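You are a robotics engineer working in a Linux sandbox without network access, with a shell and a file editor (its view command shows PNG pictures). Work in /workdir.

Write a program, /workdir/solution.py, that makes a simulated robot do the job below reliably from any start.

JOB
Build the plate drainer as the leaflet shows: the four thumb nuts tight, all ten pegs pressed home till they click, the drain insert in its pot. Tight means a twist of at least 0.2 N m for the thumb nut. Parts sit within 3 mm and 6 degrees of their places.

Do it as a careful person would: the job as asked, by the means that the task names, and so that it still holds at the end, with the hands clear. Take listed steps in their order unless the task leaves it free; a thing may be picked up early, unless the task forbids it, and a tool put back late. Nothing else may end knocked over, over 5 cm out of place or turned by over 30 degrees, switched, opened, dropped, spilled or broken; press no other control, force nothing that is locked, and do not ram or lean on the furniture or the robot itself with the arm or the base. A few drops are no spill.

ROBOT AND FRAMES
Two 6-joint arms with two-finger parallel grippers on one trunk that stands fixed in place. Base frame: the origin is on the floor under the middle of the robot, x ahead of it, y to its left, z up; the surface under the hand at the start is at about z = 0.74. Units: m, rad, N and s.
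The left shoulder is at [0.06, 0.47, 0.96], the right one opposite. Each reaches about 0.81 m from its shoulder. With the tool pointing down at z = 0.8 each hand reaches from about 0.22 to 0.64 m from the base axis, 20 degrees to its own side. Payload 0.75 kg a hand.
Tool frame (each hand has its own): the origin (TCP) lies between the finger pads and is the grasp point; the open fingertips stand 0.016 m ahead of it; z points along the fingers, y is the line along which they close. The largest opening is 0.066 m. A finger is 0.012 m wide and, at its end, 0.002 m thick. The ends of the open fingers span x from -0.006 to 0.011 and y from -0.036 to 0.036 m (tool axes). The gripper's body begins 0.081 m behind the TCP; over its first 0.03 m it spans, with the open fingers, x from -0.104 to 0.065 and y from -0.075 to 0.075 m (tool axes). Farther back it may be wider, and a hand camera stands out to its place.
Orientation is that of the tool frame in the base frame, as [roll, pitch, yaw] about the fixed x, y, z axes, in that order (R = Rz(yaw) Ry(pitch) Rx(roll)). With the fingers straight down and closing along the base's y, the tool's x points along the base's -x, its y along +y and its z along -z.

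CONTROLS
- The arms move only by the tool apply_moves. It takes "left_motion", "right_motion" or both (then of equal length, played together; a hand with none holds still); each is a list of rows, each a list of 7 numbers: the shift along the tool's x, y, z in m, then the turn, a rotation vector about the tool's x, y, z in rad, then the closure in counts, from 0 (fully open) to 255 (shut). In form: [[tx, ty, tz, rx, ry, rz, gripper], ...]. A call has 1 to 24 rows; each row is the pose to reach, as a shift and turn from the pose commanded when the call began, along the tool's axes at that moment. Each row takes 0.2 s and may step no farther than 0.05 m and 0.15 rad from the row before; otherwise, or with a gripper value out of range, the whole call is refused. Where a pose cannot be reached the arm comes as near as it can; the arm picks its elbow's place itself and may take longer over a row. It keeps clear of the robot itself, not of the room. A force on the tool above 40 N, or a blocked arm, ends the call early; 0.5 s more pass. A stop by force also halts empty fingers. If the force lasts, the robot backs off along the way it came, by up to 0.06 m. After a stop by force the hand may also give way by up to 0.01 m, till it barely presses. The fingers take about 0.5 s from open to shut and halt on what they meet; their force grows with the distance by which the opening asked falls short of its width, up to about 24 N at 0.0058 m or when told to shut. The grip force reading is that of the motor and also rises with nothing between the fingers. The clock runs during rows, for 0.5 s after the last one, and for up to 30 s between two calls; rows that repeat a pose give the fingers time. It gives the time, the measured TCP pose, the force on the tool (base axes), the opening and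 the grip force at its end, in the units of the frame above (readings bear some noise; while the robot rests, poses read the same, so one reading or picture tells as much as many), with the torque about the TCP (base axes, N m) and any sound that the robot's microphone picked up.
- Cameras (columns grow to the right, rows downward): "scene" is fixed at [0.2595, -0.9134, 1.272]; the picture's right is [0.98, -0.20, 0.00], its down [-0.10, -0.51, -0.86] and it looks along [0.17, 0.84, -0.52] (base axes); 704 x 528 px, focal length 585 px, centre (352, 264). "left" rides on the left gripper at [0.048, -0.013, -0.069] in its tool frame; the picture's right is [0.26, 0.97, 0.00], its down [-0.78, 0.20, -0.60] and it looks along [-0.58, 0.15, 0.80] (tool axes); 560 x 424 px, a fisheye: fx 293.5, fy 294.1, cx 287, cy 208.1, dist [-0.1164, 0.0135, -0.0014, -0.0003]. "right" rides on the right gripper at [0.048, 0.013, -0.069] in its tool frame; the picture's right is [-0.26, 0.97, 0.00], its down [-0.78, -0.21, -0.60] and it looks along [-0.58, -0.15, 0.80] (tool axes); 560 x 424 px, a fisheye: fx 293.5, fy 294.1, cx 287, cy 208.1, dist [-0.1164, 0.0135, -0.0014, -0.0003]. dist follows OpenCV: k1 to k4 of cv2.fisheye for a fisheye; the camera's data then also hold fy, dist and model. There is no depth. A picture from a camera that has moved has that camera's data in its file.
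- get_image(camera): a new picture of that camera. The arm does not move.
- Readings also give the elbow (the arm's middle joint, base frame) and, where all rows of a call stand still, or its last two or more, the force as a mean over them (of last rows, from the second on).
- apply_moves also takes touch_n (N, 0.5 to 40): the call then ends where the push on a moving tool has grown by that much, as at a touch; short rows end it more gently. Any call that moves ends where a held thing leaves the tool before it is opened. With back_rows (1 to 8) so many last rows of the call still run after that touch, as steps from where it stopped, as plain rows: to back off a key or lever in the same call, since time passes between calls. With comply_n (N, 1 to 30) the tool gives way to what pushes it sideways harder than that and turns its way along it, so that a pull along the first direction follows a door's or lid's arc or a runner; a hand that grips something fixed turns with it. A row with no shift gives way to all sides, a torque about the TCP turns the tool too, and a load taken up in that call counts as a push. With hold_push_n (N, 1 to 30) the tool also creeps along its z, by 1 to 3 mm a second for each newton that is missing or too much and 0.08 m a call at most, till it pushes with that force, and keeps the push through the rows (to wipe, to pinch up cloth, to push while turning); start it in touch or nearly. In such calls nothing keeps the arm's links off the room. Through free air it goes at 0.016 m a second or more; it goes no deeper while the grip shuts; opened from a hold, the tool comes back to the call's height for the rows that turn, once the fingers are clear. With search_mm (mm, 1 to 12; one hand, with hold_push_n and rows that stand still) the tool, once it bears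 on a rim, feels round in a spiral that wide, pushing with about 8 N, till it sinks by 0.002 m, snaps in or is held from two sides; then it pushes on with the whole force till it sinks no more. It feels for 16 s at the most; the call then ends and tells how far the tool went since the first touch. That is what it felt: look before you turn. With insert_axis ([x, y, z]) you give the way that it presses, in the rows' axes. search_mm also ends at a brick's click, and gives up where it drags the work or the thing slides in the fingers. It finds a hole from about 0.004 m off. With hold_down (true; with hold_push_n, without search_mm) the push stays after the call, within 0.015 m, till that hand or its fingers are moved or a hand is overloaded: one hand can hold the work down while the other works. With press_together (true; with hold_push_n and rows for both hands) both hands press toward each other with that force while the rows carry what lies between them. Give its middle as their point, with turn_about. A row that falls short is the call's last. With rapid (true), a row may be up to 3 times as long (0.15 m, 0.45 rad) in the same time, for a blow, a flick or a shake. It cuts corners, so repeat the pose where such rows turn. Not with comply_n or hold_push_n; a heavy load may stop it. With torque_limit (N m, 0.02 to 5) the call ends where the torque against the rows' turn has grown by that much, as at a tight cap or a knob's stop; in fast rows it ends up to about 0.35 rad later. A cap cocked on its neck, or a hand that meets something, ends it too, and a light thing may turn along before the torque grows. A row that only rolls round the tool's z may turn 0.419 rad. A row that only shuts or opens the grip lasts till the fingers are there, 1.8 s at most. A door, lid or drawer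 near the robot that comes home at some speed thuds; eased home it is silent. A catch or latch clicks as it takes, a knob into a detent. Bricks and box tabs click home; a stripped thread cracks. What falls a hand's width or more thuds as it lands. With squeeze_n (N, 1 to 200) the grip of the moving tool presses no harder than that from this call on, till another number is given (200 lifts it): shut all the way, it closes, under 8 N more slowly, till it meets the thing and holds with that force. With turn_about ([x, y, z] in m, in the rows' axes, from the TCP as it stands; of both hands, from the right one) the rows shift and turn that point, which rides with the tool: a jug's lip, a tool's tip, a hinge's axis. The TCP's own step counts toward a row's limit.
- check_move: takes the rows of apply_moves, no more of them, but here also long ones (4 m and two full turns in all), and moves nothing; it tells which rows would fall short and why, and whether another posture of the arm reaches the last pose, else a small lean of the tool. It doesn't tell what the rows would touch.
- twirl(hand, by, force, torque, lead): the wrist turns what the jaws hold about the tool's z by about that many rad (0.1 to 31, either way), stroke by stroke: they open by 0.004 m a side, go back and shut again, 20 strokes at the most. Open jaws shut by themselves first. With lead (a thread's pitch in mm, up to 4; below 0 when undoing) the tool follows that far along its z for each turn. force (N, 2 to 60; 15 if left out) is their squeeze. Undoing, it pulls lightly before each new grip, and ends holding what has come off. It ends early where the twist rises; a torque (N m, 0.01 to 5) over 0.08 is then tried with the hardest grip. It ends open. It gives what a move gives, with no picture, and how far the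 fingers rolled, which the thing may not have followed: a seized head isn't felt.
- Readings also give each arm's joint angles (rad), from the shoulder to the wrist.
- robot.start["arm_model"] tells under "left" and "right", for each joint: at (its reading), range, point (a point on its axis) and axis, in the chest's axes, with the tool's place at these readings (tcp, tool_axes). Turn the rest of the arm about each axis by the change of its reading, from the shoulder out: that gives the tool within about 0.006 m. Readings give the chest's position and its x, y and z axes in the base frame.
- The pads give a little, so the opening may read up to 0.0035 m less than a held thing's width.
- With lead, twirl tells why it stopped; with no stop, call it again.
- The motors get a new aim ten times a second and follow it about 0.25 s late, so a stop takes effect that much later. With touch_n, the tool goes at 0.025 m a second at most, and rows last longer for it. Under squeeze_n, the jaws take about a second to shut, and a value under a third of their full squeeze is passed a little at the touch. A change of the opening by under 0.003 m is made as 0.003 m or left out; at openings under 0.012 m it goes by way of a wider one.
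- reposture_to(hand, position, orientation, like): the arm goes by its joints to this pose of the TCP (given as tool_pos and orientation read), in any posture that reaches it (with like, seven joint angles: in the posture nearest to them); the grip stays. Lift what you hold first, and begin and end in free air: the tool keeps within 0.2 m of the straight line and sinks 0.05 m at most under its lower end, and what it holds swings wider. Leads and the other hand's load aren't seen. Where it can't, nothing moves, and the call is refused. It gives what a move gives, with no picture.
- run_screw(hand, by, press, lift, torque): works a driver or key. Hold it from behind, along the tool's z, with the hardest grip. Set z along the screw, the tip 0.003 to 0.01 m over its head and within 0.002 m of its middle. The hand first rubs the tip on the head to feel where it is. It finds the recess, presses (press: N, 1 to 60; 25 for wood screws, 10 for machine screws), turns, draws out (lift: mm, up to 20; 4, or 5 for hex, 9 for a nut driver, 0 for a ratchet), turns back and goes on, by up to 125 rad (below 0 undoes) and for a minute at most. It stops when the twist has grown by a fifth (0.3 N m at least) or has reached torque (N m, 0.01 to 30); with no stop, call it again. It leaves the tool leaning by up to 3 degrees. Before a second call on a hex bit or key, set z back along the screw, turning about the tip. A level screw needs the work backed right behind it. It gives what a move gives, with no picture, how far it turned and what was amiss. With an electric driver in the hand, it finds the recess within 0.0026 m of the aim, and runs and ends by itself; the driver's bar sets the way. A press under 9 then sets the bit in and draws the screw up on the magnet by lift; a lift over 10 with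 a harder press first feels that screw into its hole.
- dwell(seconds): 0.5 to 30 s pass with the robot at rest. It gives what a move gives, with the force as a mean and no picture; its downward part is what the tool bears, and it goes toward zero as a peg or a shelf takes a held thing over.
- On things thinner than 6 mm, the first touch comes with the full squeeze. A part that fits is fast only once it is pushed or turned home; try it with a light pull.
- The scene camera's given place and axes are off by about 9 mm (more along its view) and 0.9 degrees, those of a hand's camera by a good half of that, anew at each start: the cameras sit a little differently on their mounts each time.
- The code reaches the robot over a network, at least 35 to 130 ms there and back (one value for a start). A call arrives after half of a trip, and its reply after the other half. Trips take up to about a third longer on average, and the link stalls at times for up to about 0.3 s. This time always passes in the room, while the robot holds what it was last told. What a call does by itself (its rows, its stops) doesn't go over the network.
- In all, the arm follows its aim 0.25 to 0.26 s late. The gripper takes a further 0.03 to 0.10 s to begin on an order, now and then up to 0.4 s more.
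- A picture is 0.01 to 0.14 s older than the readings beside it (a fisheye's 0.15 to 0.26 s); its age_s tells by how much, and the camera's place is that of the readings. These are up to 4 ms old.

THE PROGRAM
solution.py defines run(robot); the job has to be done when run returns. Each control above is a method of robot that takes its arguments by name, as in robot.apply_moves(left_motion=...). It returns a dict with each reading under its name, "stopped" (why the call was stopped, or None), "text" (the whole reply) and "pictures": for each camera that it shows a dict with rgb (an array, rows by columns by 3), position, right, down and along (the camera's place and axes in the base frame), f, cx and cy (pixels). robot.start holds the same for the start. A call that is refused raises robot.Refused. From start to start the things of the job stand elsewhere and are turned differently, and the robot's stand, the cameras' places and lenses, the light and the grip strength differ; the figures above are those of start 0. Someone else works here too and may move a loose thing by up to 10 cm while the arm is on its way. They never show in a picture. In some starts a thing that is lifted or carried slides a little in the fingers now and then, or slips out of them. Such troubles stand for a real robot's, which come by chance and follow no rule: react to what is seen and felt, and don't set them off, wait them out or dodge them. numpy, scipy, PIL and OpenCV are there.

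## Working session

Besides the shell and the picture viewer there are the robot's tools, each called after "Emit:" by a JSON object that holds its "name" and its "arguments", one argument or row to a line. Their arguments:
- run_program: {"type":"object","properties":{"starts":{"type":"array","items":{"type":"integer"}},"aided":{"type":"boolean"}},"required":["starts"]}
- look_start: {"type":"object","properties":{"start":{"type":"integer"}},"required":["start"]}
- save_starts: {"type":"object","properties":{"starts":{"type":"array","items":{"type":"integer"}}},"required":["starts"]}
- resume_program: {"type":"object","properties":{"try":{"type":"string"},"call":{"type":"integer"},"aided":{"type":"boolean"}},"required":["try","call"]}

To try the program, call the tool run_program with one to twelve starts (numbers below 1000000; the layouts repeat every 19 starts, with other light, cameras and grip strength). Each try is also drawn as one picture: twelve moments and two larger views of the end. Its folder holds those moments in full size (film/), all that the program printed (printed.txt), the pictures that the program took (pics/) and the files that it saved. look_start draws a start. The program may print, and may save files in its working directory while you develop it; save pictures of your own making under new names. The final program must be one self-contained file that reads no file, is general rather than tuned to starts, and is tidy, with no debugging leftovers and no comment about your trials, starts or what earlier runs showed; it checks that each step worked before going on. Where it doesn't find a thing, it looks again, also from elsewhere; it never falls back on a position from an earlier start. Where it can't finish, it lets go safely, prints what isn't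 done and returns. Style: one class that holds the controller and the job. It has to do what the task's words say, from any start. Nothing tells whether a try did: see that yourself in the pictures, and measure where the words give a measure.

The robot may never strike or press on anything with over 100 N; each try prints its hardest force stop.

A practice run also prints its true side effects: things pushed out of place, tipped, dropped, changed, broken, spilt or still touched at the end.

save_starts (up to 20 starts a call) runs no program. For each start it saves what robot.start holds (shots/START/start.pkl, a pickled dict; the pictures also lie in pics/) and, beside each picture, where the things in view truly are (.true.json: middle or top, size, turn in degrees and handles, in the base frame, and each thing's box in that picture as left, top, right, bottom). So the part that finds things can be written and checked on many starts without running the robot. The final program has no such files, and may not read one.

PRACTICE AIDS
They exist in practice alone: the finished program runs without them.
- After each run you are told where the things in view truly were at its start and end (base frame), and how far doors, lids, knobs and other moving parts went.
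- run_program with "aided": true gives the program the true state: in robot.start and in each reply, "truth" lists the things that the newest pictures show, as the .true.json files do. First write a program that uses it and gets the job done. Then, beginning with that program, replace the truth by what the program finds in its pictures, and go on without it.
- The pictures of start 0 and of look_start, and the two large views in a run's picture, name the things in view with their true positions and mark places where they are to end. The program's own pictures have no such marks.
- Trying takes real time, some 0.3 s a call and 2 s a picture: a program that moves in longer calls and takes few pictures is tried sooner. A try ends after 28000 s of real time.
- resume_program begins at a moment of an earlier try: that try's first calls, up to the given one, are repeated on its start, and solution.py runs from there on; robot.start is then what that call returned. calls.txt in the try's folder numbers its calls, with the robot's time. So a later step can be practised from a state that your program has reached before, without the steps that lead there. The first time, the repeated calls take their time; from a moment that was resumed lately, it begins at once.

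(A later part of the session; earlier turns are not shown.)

View /workdir/v/s.png

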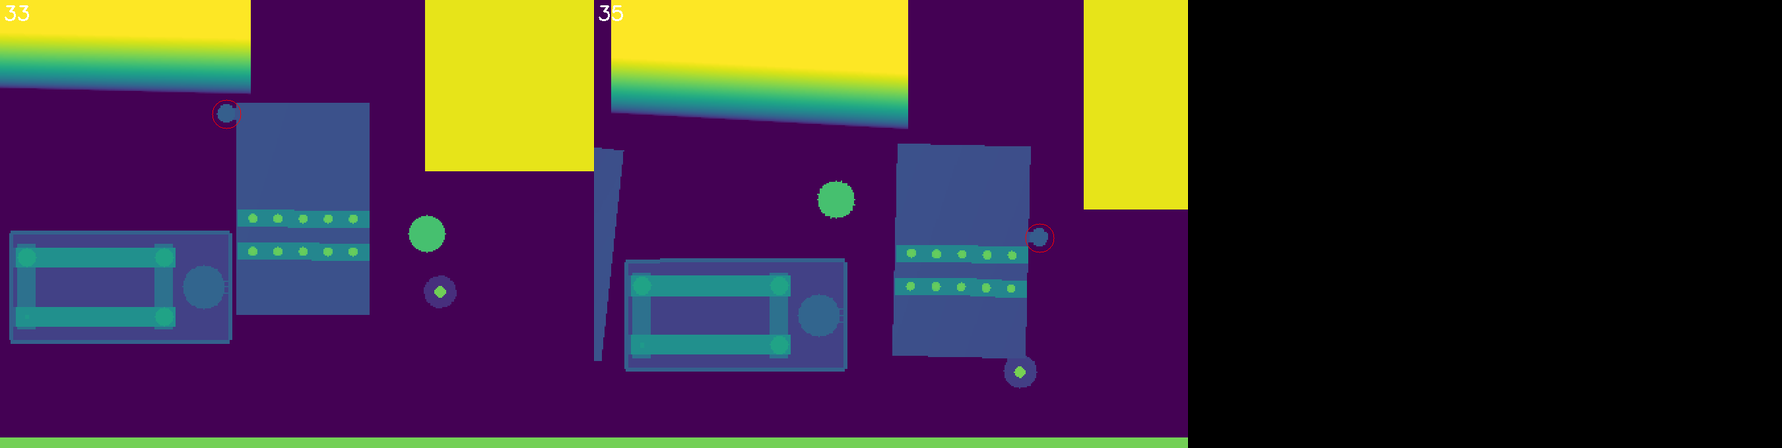

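```bash
cd /workdir && wc -l src/*.py && cat src/a_geo.py src/b_shape.py
```

```text
  147 src/a_geo.py
  113 src/b_shape.py
  226 src/c_vision.py
  173 src/d_find.py
  247 src/e_plan.py
  626 src/f_job.py
  338 src/g_fit.py
 1870 total
"""Builds the plate drainer: bearers, rails, thumb nuts, pegs, pot and insert.

Every part has a small model of convex pieces whose outlines are fitted to the
hand cameras' pictures. The drainer's base doubles as the target on which both
arms are calibrated.
"""
from itertools import product
from types import SimpleNamespace as Record

import cv2
import numpy as np
from scipy.ndimage import maximum_filter1d
from scipy.optimize import least_squares
from scipy.spatial import ConvexHull
from scipy.spatial.transform import Rotation
from scipy.stats import siegelslopes

TABLE = 0.74
UP = np.array([0.0, 0.0, 1.0])
DOWN = np.diag([-1.0, 1.0, -1.0])
AROUND = np.array([(0, 0), (-1, 0), (1, 0), (0, 1), (0, -1)])


# ---------------------------------------------------------------- geometry

def rot(vector):
    return cv2.Rodrigues(np.asarray(vector, float))[0]


def rotvec(matrix):
    return Rotation.from_matrix(matrix[:3, :3]).as_rotvec()


def frame(position=(0, 0, 0), axes=None):
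    pose = np.eye(4)
    pose[:3, 3] = position
    if axes is not None:
        pose[:3, :3] = axes
    return pose


def shift(x=0.0, y=0.0, z=0.0):
    return frame((x, y, z))


def spin(x=0.0, y=0.0, z=0.0):
    return frame(axes=rot((x, y, z)))


def twist(six):
    return frame(six[:3], rot(six[3:6]))


def inverse(pose):
    return frame(-pose[:3, :3].T @ pose[:3, 3], pose[:3, :3].T)


def carry(pose, points):
    return np.asarray(points) @ pose[:3, :3].T + pose[:3, 3]


def nudged(pose, six):
    """The pose shifted, and turned about its own origin, along the outer axes."""
    return frame(pose[:3, 3] + six[:3], rot(six[3:6]) @ pose[:3, :3])


def gap(start, end):
    """The nudge that takes one pose to another."""
    return np.r_[end[:3, 3] - start[:3, 3], rotvec(end[:3, :3] @ start[:3, :3].T)]


def size(vectors):
    return np.sqrt(np.sum(np.square(vectors), axis=-1))


def unit(vectors):
    return vectors / (size(vectors)[..., None] + 1e-12)


def heading(vector):
    return np.arctan2(vector[1], vector[0])


def wrap(angle, period=2 * np.pi):
    return (angle + period / 2) % period - period / 2


def lean(pose):
    """The angle between a pose's z axis and the vertical, whichever way up."""
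    return np.arccos(min(1.0, abs(pose[2, 2])))


def pointing(yaw, tilt=0.0, toward=None):
    """Tool axes: fingers down, camera facing along yaw, tips swung out toward a heading."""
    toward = yaw if toward is None else toward
    return rot(np.array([np.sin(toward), -np.cos(toward), 0]) * tilt) @ rot(UP * yaw) @ DOWN


def squared(rows):
    """The rotation nearest to three given axes."""
    left, _, right = np.linalg.svd(np.array(rows, float).T)
    return left @ right


# ---------------------------------------------------------------- kinematics

UPPER_ARM, FOREARM, HAND = 0.3059, 0.3, 0.2
CROOK = np.arctan2(0.0595, 0.3)


def turns(axis, angles):
    return Rotation.from_rotvec(np.outer(angles, np.eye(3)[axis])).as_matrix()


def forward(joints):
    """Tool poses about the shoulder, one for each row of joint angles."""
    waist, shoulder, elbow, forearm, wrist, roll = np.atleast_2d(joints).T
    upper = turns(2, waist) @ turns(1, shoulder + CROOK)
    lower = turns(2, waist) @ turns(1, shoulder + elbow)
    poses = np.tile(np.eye(4), (len(waist), 1, 1))
    poses[:, :3, :3] = lower @ turns(2, forearm) @ turns(1, wrist) @ turns(2, roll)
    poses[:, :3, 3] = UPPER_ARM * upper[..., 2] + FOREARM * lower[..., 2] + HAND * poses[:, :3, 2]
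    return poses


def leverage(joints, riding):
    """How each joint, column by column, nudges a pose that rides with the tool."""
    poses = forward(joints + np.eye(7, 6, -1) * 1e-5) @ riding
    turned = poses[1:, :3, :3] @ poses[0, :3, :3].T
    return np.r_[(poses[1:, :3, 3] - poses[0, :3, 3]).T, turned[:, [2, 0, 1], [1, 2, 0]].T] / 1e-5


def backward(poses):
    """Joint angles for tool poses about the shoulder, and how far out each puts the wrist."""
    poses = np.reshape(poses, (-1, 4, 4))
    centre = poses[:, :3, 3] - HAND * poses[:, :3, 2]
    stretch = size(centre)
    bend = np.arccos(np.clip((stretch ** 2 - UPPER_ARM ** 2 - FOREARM ** 2)
                             / (2 * UPPER_ARM * FOREARM), -1, 1))
    upper = (np.arctan2(size(centre[:, :2]), centre[:, 2])
             - np.arctan2(FOREARM * np.sin(bend), UPPER_ARM + FOREARM * np.cos(bend)))
    waist = np.arctan2(centre[:, 1], centre[:, 0])
    rest = (turns(2, waist) @ turns(1, upper + bend)).transpose(0, 2, 1) @ poses[:, :3, :3]
    return np.c_[waist, upper - CROOK, bend + CROOK, np.arctan2(rest[:, 1, 2], rest[:, 0, 2]),
                 np.arccos(np.clip(rest[:, 2, 2], -1, 1)),
                 np.arctan2(rest[:, 2, 1], -rest[:, 2, 0])], stretch


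# ---------------------------------------------------------------- shapes

STUDS = [(u, v) for u in (-0.142, 0.066) for v in (0.045, -0.045)]
THREAD = 0.0009
RING = 0.1265
PEG_HOLES = [0.032 * k for k in range(-2, 3)]


def circle(radius, z, x=0.0, y=0.0, count=20):
    angles = np.arange(count) * 2 * np.pi / count
    radius /= np.sqrt(np.cos(np.pi / count))
    return np.c_[x + radius * np.cos(angles), y + radius * np.sin(angles), np.full(count, z)]


def drum(radius, low, high, x=0.0, y=0.0):
    return np.r_[circle(radius, low, x, y), circle(radius, high, x, y)]


def block(length, width, height, centre=(0, 0, 0)):
    return np.array([[x, y, z] for x in (-length, length) for y in (-width, width)
                     for z in (-height, height)]) / 2 + centre


def piece(points, look=None, weight=1.0, facing=0, solid=True):
    """A convex piece. One with a facing is a flat mark, seen only from that side along z."""
    return Record(points=np.array(points, float), look=look, weight=weight, facing=facing,
                  solid=solid and not facing)


def base_shape():
    """The origin is on the table under the middle; x runs toward the pot's ring."""
    tray = [circle(0.0122, z, x * 0.1553, y * 0.0726, 16)
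            for x in (-1, 1) for y in (-1, 1) for z in (0.005, 0.0152)]
    return ([piece(np.vstack(tray), "grey", solid=False),
             piece(circle(0.0322, 0.0168, RING, count=32), "bright", 0.3, 1),
             piece(circle(0.0285, 0.0168, RING, count=32), "hole", 0.3, 1),
             piece(block(0.328, 0.163, 0.006, (0, 0, 0.003))), piece(drum(0.032, 0, 0.0168, RING))]
            + [piece(drum(0.0027, 0.036, 0.0475, u, v), "bright") for u, v in STUDS]
            + [piece(block(0.33, 0.004, 0.015, (0, side * 0.083, 0.0075))) for side in (-1, 1)]
            + [piece(block(0.004, 0.16, 0.015, (side * 0.1655, 0, 0.0075))) for side in (-1, 1)])


def bar_shape(length, width, height, stud_holes, peg_holes=()):
    return ([piece(block(length, width, height), "wood", 0.5)]
            + [piece(circle(0.0032, side * height / 2, x), "hole", facing=side)
               for x in (-stud_holes, stud_holes) for side in (1, -1)]
            + [piece(circle(0.005, height / 2, x), "hole", facing=1) for x in peg_holes])


def peg_shape():
    dome = [circle(0.0058 * np.cos(a), 0.0365 + 0.006 * np.sin(a), count=12) for a in (0, 0.5, 1, 1.4)]
    return [piece(np.vstack([circle(0.0058, 0.026)] + dome), "green"),
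            piece(drum(0.005, -0.0425, 0.026), "any", 0.3)]


def finger_shape(opening):
    """Both fingers in the tool's frame: blade, knuckle and root."""
    blade = np.array([[9.0, 0.65, 16.5], [-0.7, 0.05, 15.1], [19.9, 25.5, -38.5],
                      [-23.9, 6.45, -49.6], [17.2, 7.0, -38.5]])
    knuckle = drum(10.0, 5.5, 26.5, 18.2, -50.5)[:, [0, 2, 1]]
    root = np.array([[x, y, z] for y in (5.5, 27.0)
                     for x, z in ((25.0, -52.0), (-23.0, -46.0), (-33.0, -66.0), (21.0, -66.0))])
    return [piece((points / 1000 + [0, opening / 2, 0]) * [1, side, 1], look)
            for side in (-1, 1) for points, look in ((blade, "grey"), (knuckle, None), (root, None))]


def skin(parts, spacing):
    """Points all over the surface of the solid pieces."""
    cloud = []
    for part in (part for part in parts if part.solid):
        low, high = part.points.min(0), part.points.max(0)
        counts = np.ceil((high - low) / spacing).astype(int) + 1
        grid = np.stack(np.meshgrid(*map(np.linspace, low, high, counts)), -1).reshape(-1, 3)
        faces = ConvexHull(part.points).equations
        depth = (grid @ faces[:, :3].T + faces[:, 3]).max(1)
        cloud += [grid[(depth < 1e-6) & (depth > -0.9 * spacing)], part.points]
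    return np.vstack(cloud)


SHAPES = {
    "base": base_shape(),
    "board": [piece(block(0.32, 0.2, 0.01), "any")],
    "bearer": bar_shape(0.128, 0.026, 0.016, 0.045),
    "rail": bar_shape(0.240, 0.028, 0.018, 0.104, PEG_HOLES),
    "nut": [piece(drum(0.013, -0.003, 0.007), "green"), piece(drum(0.0075, -0.007, -0.003), "green", 0.3),
            piece(circle(0.0031, 0.007), "hole", facing=1)],
    "peg": peg_shape(),
    "pot": [piece(np.r_[circle(0.0275, -0.04), circle(0.028, 0.04)], "green"),
            piece(circle(0.0249, 0.04), "hole", facing=1)],
    "insert": [piece(drum(0.0244, -0.05, -0.047), "white"), piece(drum(0.0035, -0.04, 0.036), "white", 0.5),
               piece(drum(0.0076, 0.036, 0.049), "white")],
}
SKINS = {kind: skin(parts, 0.002) for kind, parts in SHAPES.items()}
ROUND = ("nut", "peg", "pot", "insert")
FOOT = piece(circle(0.005, -0.0425), "pale", 2.0, solid=False)


def underside(kind, pose):
    """The height of a part's lowest point."""
    return min(carry(pose, part.points)[:, 2].min() for part in SHAPES[kind])


def sole(kind):
    """From a part's origin down to the middle of its underside."""
    return shift(z=underside(kind, np.eye(4)))


def resting(kind, position, axes, level):
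    """The pose, so turned and over that place, in which a part just touches a level."""
    pose = frame((position[0], position[1], 0), axes)
    return shift(z=level - underside(kind, pose)) @ pose
```

```bash
cd /workdir && cat src/c_vision.py
```

```text
# ---------------------------------------------------------------- pictures

# Per look: the colour mix whose step locates an edge, and log-colour mixes
# in one of which the inside has to exceed the outside by about one.
LOOKS = {
    "grey": ((-1, 0, 1), [(-6.7, 0, 6.7)]),
    "green": ((-1, 1, 0), [(-8.3, 8.3, 0)]),
    "hole": ((-1, 0, 0), [(-5, 0, 0)]),
    "bright": ((0.3, 0.3, 0.4), [(0, 0, 5)]),
    "wood": (None, [(10, 0, -10), (2.5, 0, 0)]),
    "pale": (None, [(-5, 0, 10)]),
    "white": (None, [(-10, 0, 10), (0, 0, 3)]),
    "any": (None, []),
}


def pixels(lens, points):
    """Where points in a fisheye camera's frame fall in its picture."""
    off_axis = np.hypot(points[..., 0], points[..., 1]) + 1e-12
    angle = np.minimum(np.arctan2(off_axis, points[..., 2]), 1.5)
    square = angle * angle
    k = lens["dist"]
    scale = angle * (1 + square * (k[0] + square * (k[1] + square * (k[2] + square * k[3]))))
    scale /= off_axis
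    return np.stack([lens["cx"] + lens["f"] * scale * points[..., 0],
                     lens["cy"] + lens["fy"] * scale * points[..., 1]], -1)


def sample(image, places, border=0):
    return cv2.remap(image, places.astype(np.float32), None, cv2.INTER_LINEAR,
                     borderMode=cv2.BORDER_CONSTANT, borderValue=border)


def outline(part, seen_from, spacing):
    """Points along a piece's silhouette in the camera's frame, with outward normals."""
    corners = carry(seen_from, part.points)
    ranges = size(corners)
    sights = corners / ranges[:, None]
    middle = unit(sights.mean(0))
    across = unit(np.array([middle[2], 0, -middle[0]]))
    plane = sights @ np.c_[across, np.cross(middle, across)]
    plane /= np.maximum(sights @ middle, 0.05)[:, None]
    first = cv2.convexHull(plane.astype(np.float32), returnPoints=False)[:, 0]
    second = np.roll(first, -1)
    lengths = size(sights[second] - sights[first]) + 1e-9
    ends = np.cumsum(lengths)
    count = int(np.clip(ends[-1] / spacing, 12, 240))
    along = (np.arange(count) + 0.5) * ends[-1] / count
    side = np.searchsorted(ends, along)
    rest = (ends[side] - along) / lengths[side]
    first, second = first[side], second[side]
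    near, far = rest / ranges[first], (1 - rest) / ranges[second]
    points = (near[:, None] * corners[first] + far[:, None] * corners[second])
    normals = unit(np.cross(sights[first], sights[second]))
    return points / (near + far)[:, None], -normals * np.sign(normals @ middle)[:, None]


def paint(image, lens, seen_from, part, value, margin=2):
    """Fills a piece's silhouette."""
    if carry(seen_from, part.points)[:, 2].max() > 0:
        points, normals = outline(part, seen_from, 0.02)
        border = pixels(lens, unit(points) + normals * margin / lens["f"])
        cv2.fillPoly(image, [np.round(border).astype(np.int32)], float(value))


def cover_up(view, things):
    """Marks where things lie in a view, each piece by the height of its top."""
    view.cover = view.hand.copy()
    layers = [(carry(thing.pose, part.points)[:, 2].max(), inverse(view.camera) @ thing.pose, part)
              for thing in things for part in SHAPES[thing.kind] if part.solid]
    for top, seen_from, part in sorted(layers, key=lambda layer: layer[0]):
        paint(view.cover, view.lens, seen_from, part, top)
    np.maximum(view.cover, view.hand, out=view.cover)


def edge_profiles(view, parts, pose, reach):
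    """How much like its edge the picture looks across each visible point of the outline."""
    seen_from = inverse(view.camera) @ pose
    focal = view.lens["f"]
    steps = np.arange(-reach - 3, reach + 4) / focal
    found = []
    for index, part in enumerate(parts):
        if not part.look:
            continue
        if part.facing:
            centre = carry(seen_from, part.points.mean(0))
            if -part.facing * unit(centre) @ seen_from[:3, 2] < 0.25:
                continue
        points, normals = outline(part, seen_from, 4 / focal)
        world = carry(view.camera, points)
        sights = unit(points)
        places = pixels(view.lens, sights[:, None] + steps[:, None] * normals[:, None])
        cover = sample(view.cover, places, 9.0)
        shown = cover[:, reach + 3] < world[:, 2] + 0.004
        if not shown.any():
            continue
        colour = sample(view.rgb, places[shown])
        sums = np.cumsum(np.pad(colour, ((0, 0), (1, 0), (0, 0))), 1)
        inside, outside = (sums[:, 3:-4] - sums[:, :-7]) / 3, (sums[:, 7:] - sums[:, 4:-3]) / 3
        drop = colour[:, 2:-4] - colour[:, 4:-2]
        locate, tests = LOOKS[part.look]
        strength = size(drop) / 1.7 if locate is None else np.maximum(drop @ locate, 0)
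        strength /= (inside + outside).mean(-1) / 2 + 15
        if tests:
            strength *= np.clip(np.inner(np.log((inside + 6) / (outside + 6)), tests).max(-1), 0, 1)
        strength *= cover[shown][:, 3:-3] < 5
        turned = normals[shown] @ view.camera[:3, :3].T * (focal / size(points[shown]))[:, None]
        slopes = np.c_[turned, np.cross(world[shown] - pose[:3, 3], turned)]
        found.append((strength, slopes, np.full(len(slopes), part.weight),
                      np.full(len(slopes), index), places[shown][:, 3:-3]))
    return found


def best_edges(strength, expected, spread):
    """Per profile, the strongest edge near the expected offset: its offset and its certainty."""
    reach = strength.shape[1] // 2
    offsets = np.arange(-reach + 1, reach)
    before, here, after = strength[:, :-2], strength[:, 1:-1], strength[:, 2:]
    peaks = here * ((here >= before) & (here > after))
    best = np.argmax(peaks * np.exp(-0.5 * ((offsets - expected[:, None]) / spread) ** 2), 1)
    rows = np.arange(len(best))
    before, here, after = before[rows, best], here[rows, best], after[rows, best]
    fine = np.clip(0.5 * (after - before) / np.maximum(2 * here - before - after, 1e-6), -0.5, 0.5)
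    peak = peaks[rows, best]
    return offsets[best] + fine, peak ** 2 / (peak ** 2 + 0.05 ** 2)


def lever(arm):
    """Restates a nudge about one point as a nudge about another that lies so far from it."""
    return np.block([[np.eye(3), np.cross(np.eye(3), arm).T], [np.zeros((3, 3)), np.eye(3)]])


def fit(parts, pose, views, doubt, reaches=(10, 6, 4), about=None):
    """Fits a shape's pose to the edges in some views, from a guess with the given doubt."""
    spread = lever(np.zeros(3) if about is None else about - pose[:3, 3]) / np.array(doubt)[:, None]
    guess, prior = pose, spread.T @ spread
    result = Record(pose=pose, score=0.0, count=0, info=prior, scores=np.zeros(len(parts)))
    for stage, reach in enumerate(reaches):
        found = [row for view in views for row in edge_profiles(view, parts, pose, reach)]
        if not found:
            return result
        strength, slopes, weight, index, places = (np.concatenate(column) for column in zip(*found))
        step, earlier = np.zeros(6), gap(guess, pose)
        last = stage == len(reaches) - 1
        for spread in np.geomspace(reach * 0.7, 1.5 if last else reach * 0.3, 5):
            offset, certainty = best_edges(strength, slopes @ step, spread)
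            for _ in range(2):
                miss = offset - slopes @ step
                trust = weight * certainty / (1 + (2 * miss / spread) ** 2) ** 2 / spread ** 2
                info = slopes.T * trust @ slopes
                step = np.linalg.solve(info + prior, slopes.T @ (trust * offset) - prior @ earlier)
        pose = nudged(pose, step)
    miss = offset - slopes @ step
    match = certainty * np.exp(-0.5 * (miss / 1.2) ** 2)
    counts = np.bincount(index, minlength=len(parts))
    return Record(pose=pose, score=match @ weight / weight.sum(), count=len(match), info=info + prior,
                  scores=np.bincount(index, match, len(parts)) / np.maximum(counts, 1))


def best_fit(parts, guesses, views, doubt, reaches=(10, 6, 4), about=None, enough=1.0):
    """The best of the fits from several guesses, or the first that is good enough."""
    best = Record(score=-1.0, count=0)
    for guess in guesses:
        best = max(best, fit(parts, guess, views, doubt, reaches, about), key=lambda result: result.score)
        if best.score > enough:
            break
    return best


def flatten(view, image, height, xs, ys):
    """A picture as seen from straight above, on a level plane; rows run along x."""
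    grid = np.stack(np.broadcast_arrays(xs[:, None], ys[None, :], height), -1)
    places = pixels(view.lens, carry(inverse(view.camera), grid))
    return sample(image, places), sample(view.cover, places, 9.0) < height


def tint(view, mix):
    return (np.log(view.rgb + 6) @ np.float32(mix)).astype(np.float32)


def box_kernel(length, width, yaw, cell, span):
    reach = np.arange(-span, span + 1) * cell
    along = reach[:, None] * np.cos(yaw) + reach * np.sin(yaw)
    across = reach * np.cos(yaw) - reach[:, None] * np.sin(yaw)
    kernel = (np.clip((length / 2 - np.abs(along)) / cell + 0.5, 0, 1)
              * np.clip((width / 2 - np.abs(across)) / cell + 0.5, 0, 1))
    return kernel.astype(np.float32)


def under(image, kernel):
    return cv2.filter2D(image.astype(np.float32), -1, kernel, borderType=cv2.BORDER_CONSTANT)


def spot_base(view, around, span, swing):
    """The likeliest level pose, if any, of the grey base on the wooden top near a guess."""
    cell = 0.004
    steps = np.arange(-0.2 - span, 0.2 + span, cell)
    xs, ys = around[0, 3] + steps, around[1, 3] + steps
    warmth, shown = flatten(view, tint(view, (1, 0, -1)), TABLE + 0.008, xs, ys)
    if shown.sum() < 500:
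        return []
    dazzled = flatten(view, view.rgb[..., 0], TABLE + 0.008, xs, ys)[0] > 240
    grey = np.clip(np.percentile(warmth[shown], 75) - warmth - 0.15, 0, 0.3) * (shown & ~dazzled)
    near = (np.abs(steps) < span)[:, None] & (np.abs(steps) < span)
    best, place = 0.08, []
    for yaw in heading(around[:, 0]) + np.arange(-swing, swing + 0.01, 0.04):
        inner, edge, outer = (box_kernel(0.335 + more, 0.170 + more, yaw, cell, 52)
                              for more in (-0.05, 0, 0.035))
        means = [under(grey, band) / (under(shown, band) + 0.15 * band.sum())
                 for band in (edge - 0.8 * inner, outer - edge)]
        score = (means[0] - means[1]) * near
        i, j = np.unravel_index(score.argmax(), score.shape)
        if score[i, j] > best:
            best, place = score[i, j], [frame((xs[i], ys[j], TABLE), rot(UP * yaw))]
    return place


def find_fingers(views, mount):
    """Where the open fingers are seen, against where the camera's given mount would put them."""
    stack = np.array([view.rgb for view in views])
    warmth = np.square(np.maximum(stack[..., :1] - stack[..., 2:], 1))
    steady = [Record(lens=views[0].lens, rgb=(stack * warmth).sum(0) / warmth.sum(0), camera=mount,
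                     cover=np.maximum(views[0].blank, -0.034))]
    guesses = [shift(*place) for place in product((-0.007, 0, 0.007), (-0.004, 0.004), (-0.007, 0, 0.007))]
    return best_fit(finger_shape(0.066), guesses, steady, [0.008] * 3 + [0.006] * 3, (16, 8, 4)).pose
```

```bash
cd /workdir && cat src/d_find.py src/e_plan.py
```

```text
# ---------------------------------------------------------------- finding things

CELL = 0.003
XS, YS = np.arange(0.15, 0.85, CELL), np.arange(-0.72, 0.72, CELL)
WARM, GREEN, COOL, PALE, DARK = (1, 0, -1), (-0.8, 1, -0.2), (-1, 0, 1), (-1, 1, 0), (-1, 0, 0)

# How things stand out from above: tint, height, length, width, and the band round them.
# Under DARK, the length is that between the two stud holes.
SIGNS = {
    "pot": [(GREEN, 0.785, 0.075, 0.075, 0.030), (GREEN, 0.760, 0.060, 0.060, 0.030)],
    "peg": [(GREEN, 0.827, 0.009, 0.009, 0.008), (GREEN, 0.752, 0.011, 0.011, 0.008),
            (GREEN, 0.850, 0.009, 0.009, 0.008)],
    "nut": [(GREEN, 0.753, 0.018, 0.018, 0.012), (GREEN, 0.787, 0.018, 0.018, 0.012)],
    "rail": [(DARK, 0.767, 0.208, 0.006, 0.006), (DARK, 0.758, 0.208, 0.006, 0.006),
             (WARM, 0.759, 0.240, 0.030, 0.010)],
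    "bearer": [(DARK, 0.757, 0.090, 0.006, 0.006), (DARK, 0.766, 0.090, 0.006, 0.006),
               (WARM, 0.755, 0.128, 0.028, 0.010)],
    "insert": [(COOL, 0.750, 0.040, 0.040, 0.015), (COOL, 0.756, 0.100, 0.012, 0.015)],
    "board": [(PALE, 0.750, 0.310, 0.200, 0.020), (COOL, 0.750, 0.310, 0.200, 0.020)],
}


def top_view(views, mix, height):
    """The tint of a level plane as all views together show it, and where it is shown."""
    total, weights = np.zeros((2, len(XS), len(YS)), np.float32)
    for view in views:
        x, y, z = view.camera[:3, 3]
        rows, columns = np.abs(XS - x) < 0.42, np.abs(YS - y) < 0.42
        image, shown = flatten(view, tint(view, mix), height, XS[rows], YS[columns])
        ranges = (XS[rows, None] - x) ** 2 + (YS[columns] - y) ** 2 + (z - height) ** 2
        weight = shown * (z - height) ** 2 / ranges ** 2 * (ranges < 0.25)
        total[np.ix_(rows, columns)] += weight * image
        weights[np.ix_(rows, columns)] += weight
    return total / (weights + 1e-3), weights > 0.5


def patches(image, shown, length, width, band, count):
    """Places and headings of the plain oblongs that stand out most on all their sides."""
    best, headings = np.zeros((2,) + image.shape)
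    span = int((np.hypot(length, width) / 2 + 2 * band) / CELL)
    steps = np.arange(-span, span + 1)
    layers = np.dstack([shown, image * shown, image ** 2 * shown])
    for yaw in np.arange(0, np.pi, 0.016 / length) if length > width else [0.0]:
        inner = box_kernel(length, width, yaw, CELL, span)
        area, inside, square = np.moveaxis(under(layers, inner / inner.sum()), -1, 0)
        inside, square = inside / (area + 1e-4), square / (area + 1e-4)
        drops = []
        for turn, sides in ((0, (length + 2 * band, width)), (np.pi / 2, (length, width + 2 * band))):
            flanks = box_kernel(*sides, yaw, CELL, span) - inner
            ahead = steps[:, None] * np.cos(yaw + turn) + steps * np.sin(yaw + turn) > 0
            for flank in (flanks * ahead, flanks * ~ahead):
                seen, total = np.moveaxis(under(layers[..., :2], flank / flank.sum()), -1, 0)
                drops.append((inside * seen - total) / (seen + 0.05))
        score = np.average(np.sort(drops, 0), 0, (3, 3, 1, 0)) * np.clip(2 * area - 0.4, 0, 1)
        if length > width:
            score /= 1 + 8 * np.sqrt(np.abs(square - inside ** 2))
        headings[score > best] = yaw
        np.maximum(best, score, out=best)
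    found = []
    while len(found) < count and best.max() > 0.01:
        i, j = np.unravel_index(best.argmax(), best.shape)
        yaw = headings[i, j]
        found.append((XS[i], YS[j], yaw))
        along = (XS[:, None] - XS[i]) * np.cos(yaw) + (YS - YS[j]) * np.sin(yaw)
        across = (YS - YS[j]) * np.cos(yaw) - (XS[:, None] - XS[i]) * np.sin(yaw)
        best[(np.abs(along) < 0.6 * length + 0.005) & (np.abs(across) < 0.6 * width + 0.005)] = 0
    return found


def likely_places(views, count, mix, height, length, width, band):
    image, shown = top_view(views, mix, height)
    if not shown.any():
        return []
    if mix is DARK:
        holes = np.array(patches(image, shown, width, width, band, 80)).reshape(-1, 3)
        return [(*(one + other)[:2] / 2, heading(one - other)) for index, one in enumerate(holes)
                for other in holes[:index] if abs(size(one - other) - length) < 0.0045][:count + 25]
    if mix is not PALE:
        image = np.maximum(image, np.median(image[shown]))
    return patches(image, shown, length, width, band, count + 8)


def postures(kind, x, y, yaw, height):
    """The ways in which a part may lie at a place, the usual one first."""
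    facing = rot(UP * yaw)
    if kind in ("bearer", "rail"):
        return [frame((x, y, height), facing @ rot((roll, pitch, 0))) @ shift(z=-0.008)
                for roll, pitch in [(0, 0), (0, 0.1), (0, -0.1), (0.4, 0), (-0.4, 0)]] + [
            frame((x, y, height), facing @ rot((side * np.pi / 2, 0, 0))) for side in (1, -1)]
    if kind == "board":
        return [frame((x, y, TABLE + 0.005), facing)]
    if kind == "insert" and height > 0.753:
        return [frame((x, y, 0.758), facing @ rot(UP * end) @ rot((0, 1.75, 0))) for end in (0, np.pi)]
    if kind == "peg" and height < 0.8:
        return [frame((x, y, height), rot(UP * a) @ rot((0, np.pi / 2, 0))) @ shift(z=-0.034)
                for a in np.arange(0, 6.2, np.pi / 12)]
    seen_at = {"insert": -0.048, "peg": 0.034, "nut": 0.002, "pot": height - 0.785}[kind]
    tilts = {"nut": [(0.7, 8), (np.pi / 2, 16), (np.pi, 1)], "peg": []}.get(kind, [(0.25, 8)])
    return [frame((x, y, height + 0.004 * (tilt > 1)), rot(tilt * np.array([np.cos(a), np.sin(a), 0])))
            @ shift(z=-seen_at) for tilt, count in [(0, 1)] + tilts for a in np.arange(count) * 2 * np.pi / count]


def views_of(views, point, count):
    """The views that show a point from nearest."""
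    shown = []
    for view in views:
        seen = carry(inverse(view.camera), point)
        cover = sample(view.cover, pixels(view.lens, seen)[None, None], 9.0)[0, 0]
        if seen[2] > 0 and cover < point[2] + 0.02:
            shown.append(view)
    return sorted(shown, key=lambda view: size(view.camera[:3, 3] - point))[:count]


def best_posture(kind, guesses, views):
    """The best fit from several guesses. Lying level is preferred where it fits about as well."""
    def attempt(guess, level, reaches):
        tilt = 0.01 if level else 0.1 if kind in ("rail", "peg") else 0.2
        doubt = [0.008, 0.008, 0.002 if kind == "board" else 0.005, tilt, tilt, 0.1 + tilt]
        result = fit(SHAPES[kind], guess, views, doubt, (24, 14, 8, 4) if kind == "pot" else reaches)
        return result.score - 0.04 * (not level), level, result

    trials = [attempt(guesses[0], True, (9, 5, 4))] if lean(guesses[0]) < 0.01 else []
    for guess in guesses * (kind != "board"):
        merit = max((trial[0] for trial in trials), default=0)
        if merit > 0.76 or (len(trials) == 2 and merit < 0.12 and lean(guesses[0]) < 0.01):
            break
        trials.append(attempt(guess, False, (9, 5, 4)))
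    for merit, level, result in sorted(trials, key=lambda trial: -trial[0])[:4]:
        if 0.2 < merit and max(trial[0] for trial in trials) < 0.7:
            trials.append(attempt(result.pose, level, (18, 10, 6, 4)))
    return max(trials, key=lambda trial: trial[0])[2]


def discover(kind, count, views, known, enough):
    """Up to so many new things of a kind that fit well enough, given those that are known."""
    def is_new(result):
        if kind == "board" and abs(result.pose[1, 3]) < 0.15:
            return False
        return result.count > 20 and underside(kind, result.pose) > TABLE - 0.006 and all(
            size(result.pose[:3, 3] - other.pose[:3, 3]) > (0.15 if kind == "board" else 0.014)
            for other in known + found if other.kind != "base" and (other.kind == "board") == (kind == "board"))

    found, doubtful = [], []
    for sign in SIGNS[kind]:
        for view in views:
            cover_up(view, known + found)
        for x, y, yaw in likely_places(views, count, *sign):
            near = views_of(views, np.array([x, y, sign[1]]), 5)
            result = best_posture(kind, postures(kind, x, y, yaw, sign[1]), near)
            if result.score > 0.56 and is_new(result):
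                found.append(Record(kind=kind, pose=result.pose, seat=None))
                if len(found) == count:
                    return found
            else:
                doubtful.append(result)
    for result in sorted(doubtful, key=lambda result: -result.score):
        if len(found) < count and result.score > enough and is_new(result):
            found.append(Record(kind=kind, pose=result.pose, seat=None))
    return found


def table_bounds(views, middle):
    """How far ahead the wooden top begins, and the line on which the leaflet stands at its back."""
    warmth = top_view(views, WARM, TABLE)[0]
    rises, xs = warmth[4:] - warmth[:-4], XS[2:-2]
    edge = xs[np.argmax(np.median(rises[:, np.abs(YS - middle) < 0.3], 1) * (xs < 0.42))]
    behind = np.abs(xs - edge - 0.4) < 0.05
    sides = middle + np.linspace(-0.15, 0.15, 6)
    feet = [xs[np.argmin(np.median(rises[:, np.abs(YS - y) < 0.03], 1) * behind)] for y in sides]
    slope, start = siegelslopes(feet, sides)
    return edge, slope, start


# ---------------------------------------------------------------- planning

GRID = 0.002
GRID_X, GRID_Y = np.meshgrid(np.arange(0, 1, GRID), np.arange(-0.8, 0.8, GRID), indexing="ij")
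FINGERS = np.vstack([skin([part], 0.003 if part.look else 0.009) for part in finger_shape(1e-6)])
BODY = skin([piece(block(0.066, 0.15, 0.026, (-0.007, 0, -0.09))),
             piece(block(0.071, 0.05, 0.041, (-0.0755, 0, -0.1145))),
             piece(block(0.039, 0.05, 0.021, (0.0455, 0, -0.0815))),
             piece(block(0.078, 0.07, 0.127, (-0.003, 0, -0.1665)))], 0.015)

# Where each kind may be held: width between the pads, roll and height of the grip on the part,
# how far out on the fingers it may lie, tilts of the hand (below zero the camera is low),
# shifts along a bar, and whether the part can be seated from there.
TILTS = (0, 0.26, -0.26, 0.52, -0.52, -0.75)
STEEP = tuple(side * tilt for tilt in (0.66, 0.85, 1.1, 1.35, 1.6, 1.9, 2.2) for side in (1, -1))
BAR_HOLDS = [(0.017, roll, 0.006, (0.010, 0.013), TILTS, (0, 0.02, -0.02), False) for roll in (np.pi / 2, -np.pi / 2)]
HOLDS = {
    "bearer": [(0.026, 0, 0.002, (0.010, 0.013), TILTS, (0, 0.02, -0.02), True)] + BAR_HOLDS,
    "rail": [(0.028, 0, 0.002, (0.009, 0.013), TILTS, (0, 0.025, -0.025), True)] + BAR_HOLDS,
    "nut": [(0.0256, 0, 0.002, (0.0105, 0.013), (0,), (0,), True),
            (0.0256, 0, 0.002, (0.0105, 0.013), TILTS[1:5] + STEEP, (0,), False)],
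    "peg": [(0.0116, 0, 0.031, (0.003, 0.013), TILTS[:5] + (-0.68,), (0,), True),
            (0.0116, 0, 0.031, (0.013, 0.0145), (-0.87, -0.97, -1.08), (0,), False),
            (0.01, 0, 0.01, (0.0125,), (-1.3, -1.57, -1.85), (0,), False)],
    "pot": [(0.056, 0, 0.028, (0.0,), TILTS, (0,), True)],
    "insert": [(0.015, 0, 0.042, (0.008, 0.013), TILTS + (-0.95,), (0,), True)]
    + [(0.007, 0, height, (0.01,), STEEP[2:], (0,), False) for height in (-0.02, 0.005)],
}

# Per kind: the lean from which it falls back upright, and the level patch that it needs.
FOOTING = {"bearer": (0.87, 0.14, 0.038), "rail": (0.87, 0.25, 0.04), "nut": (0.9, 0.022, 0.022),
           "peg": (0.0, 0.11, 0.025), "pot": (0.3, 0.07, 0.07), "insert": (0.3, 0.062, 0.062)}


def cells(points):
    return (np.clip((points[..., 0] / GRID + 0.5).astype(int), 0, GRID_X.shape[0] - 1),
            np.clip(((points[..., 1] + 0.8) / GRID + 0.5).astype(int), 0, GRID_X.shape[1] - 1))


def disc(radius):
    return cv2.getStructuringElement(cv2.MORPH_ELLIPSE, (2 * round(radius / GRID) + 1,) * 2)


def relief(ground, things):
    """The height of everything on the table, as it is and with margins round it."""
    heights = ground.copy()
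    for thing in things:
        points = carry(thing.pose, SKINS[thing.kind])
        np.maximum.at(heights, cells(points), points[:, 2])
    heights = cv2.morphologyEx(heights, cv2.MORPH_CLOSE, np.ones((3, 3)))
    return Record(heights=heights, tight=cv2.dilate(heights, disc(0.002)),
                  easy=cv2.dilate(heights, disc(0.006)), wide=cv2.dilate(heights, disc(0.016)))


def clearance(heights, poses, points):
    """For each pose, how high its lowest point stays over the relief."""
    world = points @ poses[:, :3, :3].transpose(0, 2, 1) + poses[:, None, :3, 3]
    return (world[..., 2] - heights[cells(world)]).min(1)


def fingers(opening):
    return FINGERS + np.outer(np.sign(FINGERS[:, 1]), (0, opening / 2, 0))


def wrist_strain(stretch, uprightness):
    """The cost of a long reach and of a leaning hand."""
    cost = (np.maximum(stretch - 0.53, 0) / 0.035) ** 2 + 400 * np.maximum(stretch - 0.584, 0) + 3 * (1 - uprightness)
    return np.where((stretch < 0.595) & (stretch > 0.15) & (uprightness > 0.44), cost, np.inf)


def strain(arm, poses):
    """The cost of holding each tool pose; infinite where it is out of reach."""
    joints, stretch = backward(inverse(arm.root) @ poses)
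    _, shoulder, elbow, forearm, wrist, roll = (joints - arm.offsets).T
    cost = (wrist_strain(stretch, -poses[:, 2, 2]) + (np.maximum(0.6 - wrist, 0) / 0.25) ** 2
            + 0.5 * forearm ** 2 + 0.03 * roll ** 2)
    return np.where((shoulder < 1.15) & (elbow < 2.9) & (np.abs(forearm) < 2) & (wrist > 0.25)
                    & (wrist < 2.05) & (np.abs(roll) < 2.8), cost, np.inf)


def cheapest(arm, poses, opening, land, extra=0.0):
    """The cost and the index of the best tool pose that is in reach and touches nothing."""
    cost = strain(arm, poses) + extra
    points = fingers(opening)
    best = (np.inf, 0)
    for index in np.argsort(cost):
        if not cost[index] < best[0]:
            break
        pose = poses[index:index + 1]
        if clearance(land.wide, pose, BODY)[0] > 0.008 and clearance(land.tight, pose, points)[0] > 0:
            best = min(best, (cost[index] + 1.5 * (clearance(land.easy, pose, points)[0] < 0.001), index))
    return best


def grips(kind):
    """The tool poses, in a part's frame, in which the hand may hold it."""
    for width, roll, height, depths, tilts, shifts, seats in HOLDS[kind]:
        for tilt, depth, along, spare in product(tilts, depths, shifts, (0.018, 0.01)):
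            tool = (spin(x=roll) @ shift(along, 0, height) @ spin(y=tilt) @ frame(axes=DOWN)
                    @ shift(0 if kind == "nut" and seats else -0.004, 0, -depth))
            yield Record(tool=tool, width=width, opening=min(width + spare, 0.066), seats=seats,
                         tilt=tilt, family=(roll, tilt, height),
                         cost=(depth > depths[0]) * 0.7 + (spare < 0.018) * 0.7 + abs(along) * 25 + (tilt > 0) * 0.3
                         + (kind == "peg") * 8 * max(-tilt - 0.52, 0))


def turnings(kind):
    """The turns about a part's own axis that leave it the same."""
    return np.array([spin(z=yaw) for yaw in np.arange(0, 6.28, np.pi / 12 if kind in ROUND else np.pi)])


GRIPS = {kind: list(grips(kind)) for kind in HOLDS}
TURNINGS = {kind: turnings(kind) for kind in HOLDS}


def ways(arms, kind, pose, land, choice, askew=False):
    """For each arm and each family of the chosen grips, the cheapest way to hold a part at a pose.

    Askew, the hand may also come at it leaning sideways: the pads turn the part as they shut.
    """
    slack = np.array([0, 0.14, -0.14, 0.28, -0.28] if askew and kind in ("bearer", "rail", "nut") else [0])
    leans = np.array([shift(z=0.01) @ spin(x=angle) @ shift(z=-0.01) for angle in slack])
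    turned = TURNINGS[kind]
    best = {}
    for arm in arms:
        for grip in choice(arm):
            key = (arm.name, grip.family)
            if key in best and best[key].cost <= grip.cost + best[key].strain:
                continue
            tools = ((turned @ grip.tool)[:, None] @ leans).reshape(-1, 4, 4)
            cost, index = cheapest(arm, pose @ tools, grip.opening, land, np.tile(8 * np.abs(slack), len(turned)))
            if cost + grip.cost < (best[key].cost if key in best else np.inf):
                best[key] = Record(arm=arm, grip=grip, tool=tools[index], cost=cost + grip.cost,
                                   strain=strain(arm, pose @ tools[index:index + 1])[0],
                                   held=inverse(turned[index // len(slack)] @ grip.tool))
    return sorted(best.values(), key=lambda way: way.cost)


def endings(arms, kind, goal, land):
    """Per arm, the grips with which a part can be seated at a goal, each with the cost of that added.

    A peg may also be taken steeply by its cap, and then be swivelled into one of those grips.
    """
    found = {arm.name: [] for arm in arms}
    for arm, grip in product(arms, GRIPS[kind]):
        if grip.seats:
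            cost = cheapest(arm, goal @ TURNINGS[kind] @ grip.tool, grip.width + 0.008, land)[0]
        else:
            swivels = kind == "peg" and grip.tilt > -1.2
            cost = min((other.cost + 3 for other in found[arm.name] if swivels), default=np.inf)
        if cost < np.inf:
            found[arm.name].append(Record(**{**vars(grip), "cost": grip.cost + 1.5 * cost}))
    return {name: sorted(some, key=lambda grip: grip.cost) for name, some in found.items()}


def route(arm, goal, land, points):
    """A way to a tool pose, straight in the joints and lifted as far as the relief asks."""
    start, end = backward(inverse(arm.root) @ np.array([arm.pose, goal]))[0]
    trial = forward(np.linspace(start, end, 12))
    rows = sum(max(size(step[:3]) / 0.04, size(step[3:]) / 0.13) for step in map(gap, trial, trial[1:]))
    count = int(rows) + 1
    poses = arm.root @ forward(np.linspace(start, end, 3 * count + 1))
    need = poses[:, 2, 3] + np.maximum(0.018 - clearance(land.wide, poses, points), 0)
    need = maximum_filter1d(need, 5)
    poses[:, 2, 3] = np.minimum(np.maximum.accumulate(need), np.maximum.accumulate(need[::-1])[::-1])
    for pose in poses:
        wrist = pose[:3, 3] - HAND * pose[:3, 2] - arm.root[:3, 3]
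        room = np.sqrt(max(0.597 ** 2 - wrist[2] ** 2, 0.01))
        pose[:2, 3] -= wrist[:2] * max(1 - room / size(wrist[:2]), 0)
    return [*poses[::3], goal]


def level_spots(land, allowed, length, width, yaw):
    """Well spread places where a patch of this size lies level: x, y, height, and how cramped each is."""
    heights = np.where(allowed, land.heights, 9.0).astype(np.float32)[::2, ::2]
    span = int(np.hypot(length, width) / (4 * GRID)) + 1
    patch = disc(length / 4) if length == width else (box_kernel(length, width, yaw, 2 * GRID, span) > 0.5)
    top, bottom = (extreme(heights, patch.astype(np.uint8)) for extreme in (cv2.dilate, cv2.erode))
    level = (top - bottom < 0.0025) & (top < TABLE + 0.045)
    margin = np.minimum(cv2.distanceTransform(level.astype(np.uint8), cv2.DIST_L2, 3) * 2 * GRID, 0.05)
    blocks = margin[:245, :399].reshape(35, 7, 57, 7).transpose(0, 2, 1, 3).reshape(35, 57, 49)
    rows, columns = np.nonzero(blocks.max(-1) > 0)
    inner = blocks.argmax(-1)[rows, columns]
    i, j = 7 * rows + inner // 7, 7 * columns + inner % 7
    return np.c_[GRID_X[2 * i, 2 * j], GRID_Y[2 * i, 2 * j], top[i, j], 3 * (1 - margin[i, j] / 0.05) ** 2]


def rough_strain(arm, spots, tools):
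    """For each spot and each tool pose relative to it, the part of the strain that needs no joints."""
    wrists = tools[:, :3, 3] - HAND * tools[:, :3, 2] - arm.root[:3, 3]
    return wrist_strain(size(spots[:, None, :3] + wrists), -tools[:, 2, 2])


def attitudes(thing):
    """How a part may be put down: its axes when let go and once it has settled, and a cost."""
    axes, axis = thing.pose[:3, :3], thing.pose[:3, 2]
    tilt = np.arccos(np.clip(axis[2], -1, 1))
    righting = unit(np.cross(axis, UP))
    upright = rot(righting * tilt) @ axes
    limit = FOOTING[thing.kind][0]
    found = [(rot(righting * (tilt - left)) @ axes, upright, 5 * left)
             for left in (0, limit / 2, limit) if limit > 0 and left < tilt + 0.01]
    return found + [(axes, axes, 0.0)] * bool(tilt > limit)


def staging(arms, thing, takes, ends, land, allowed):
    """Ways to put a part down elsewhere, the most promising first.

    They are ranked by how well the grips that are to follow could then take it.
    """
    kind, plans = thing.kind, []
    for axes, settled, handicap in attitudes(thing):
        lying = lean(settled) > 0.1
        length, width = FOOTING[kind][1:] if not (lying and kind == "insert") else (0.13, 0.06)
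        axis = settled[:, 2] if lying and kind in ROUND else settled[:, 0]
        follow = {arm.name: [grip for grip in ends[arm.name] if grip.opening > grip.width + 0.012 or kind == "pot"]
                  for arm in arms}
        if lying and kind != "peg":
            follow = {arm.name: [grip for grip in GRIPS[kind] if grip.cost < 0.5 and abs(grip.tilt) < 1.15]
                      for arm in arms}
            handicap += 12
        spots = None
        for yaw in np.arange(0, 6.28, np.pi / 8):
            if spots is None or length > width:
                spots = level_spots(land, allowed, length, width, heading(axis) + yaw)
            released, rested = (resting(kind, (0, 0), rot(UP * yaw) @ some, 0) for some in (axes, settled))
            put = np.array([rough_strain(take.arm, spots, (released @ inverse(take.held))[None])[:, 0] + take.cost
                            for take in takes])
            then = np.full(len(spots), 30.0)
            for arm in arms:
                families = {grip.family: grip for grip in follow[arm.name][::-1]}
                for grip in families.values():
                    tools = rested @ TURNINGS[kind][::2 if kind in ROUND else 1] @ grip.tool
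                    tools = tools[np.abs(tools[:, 2, 1]) < 0.3]
                    if len(tools):
                        then = np.minimum(then, rough_strain(arm, spots, tools).min(1) + grip.cost)
            total = put + then + handicap + spots[:, 3] + 3 * size(spots[:, :2] - thing.pose[:2, 3])
            for index in np.argsort(total, None)[:150]:
                take, spot = np.unravel_index(index, total.shape)
                if total[take, spot] < np.inf:
                    there = shift(*spots[spot, :3])
                    plans.append(Record(rank=total[take, spot], take=takes[take], released=there @ released,
                                        rested=there @ rested, direct=handicap < 12,
                                        cost=total[take, spot] - put[take, spot] - then[spot] + takes[take].cost))
    return sorted(plans, key=lambda plan: plan.rank)
```

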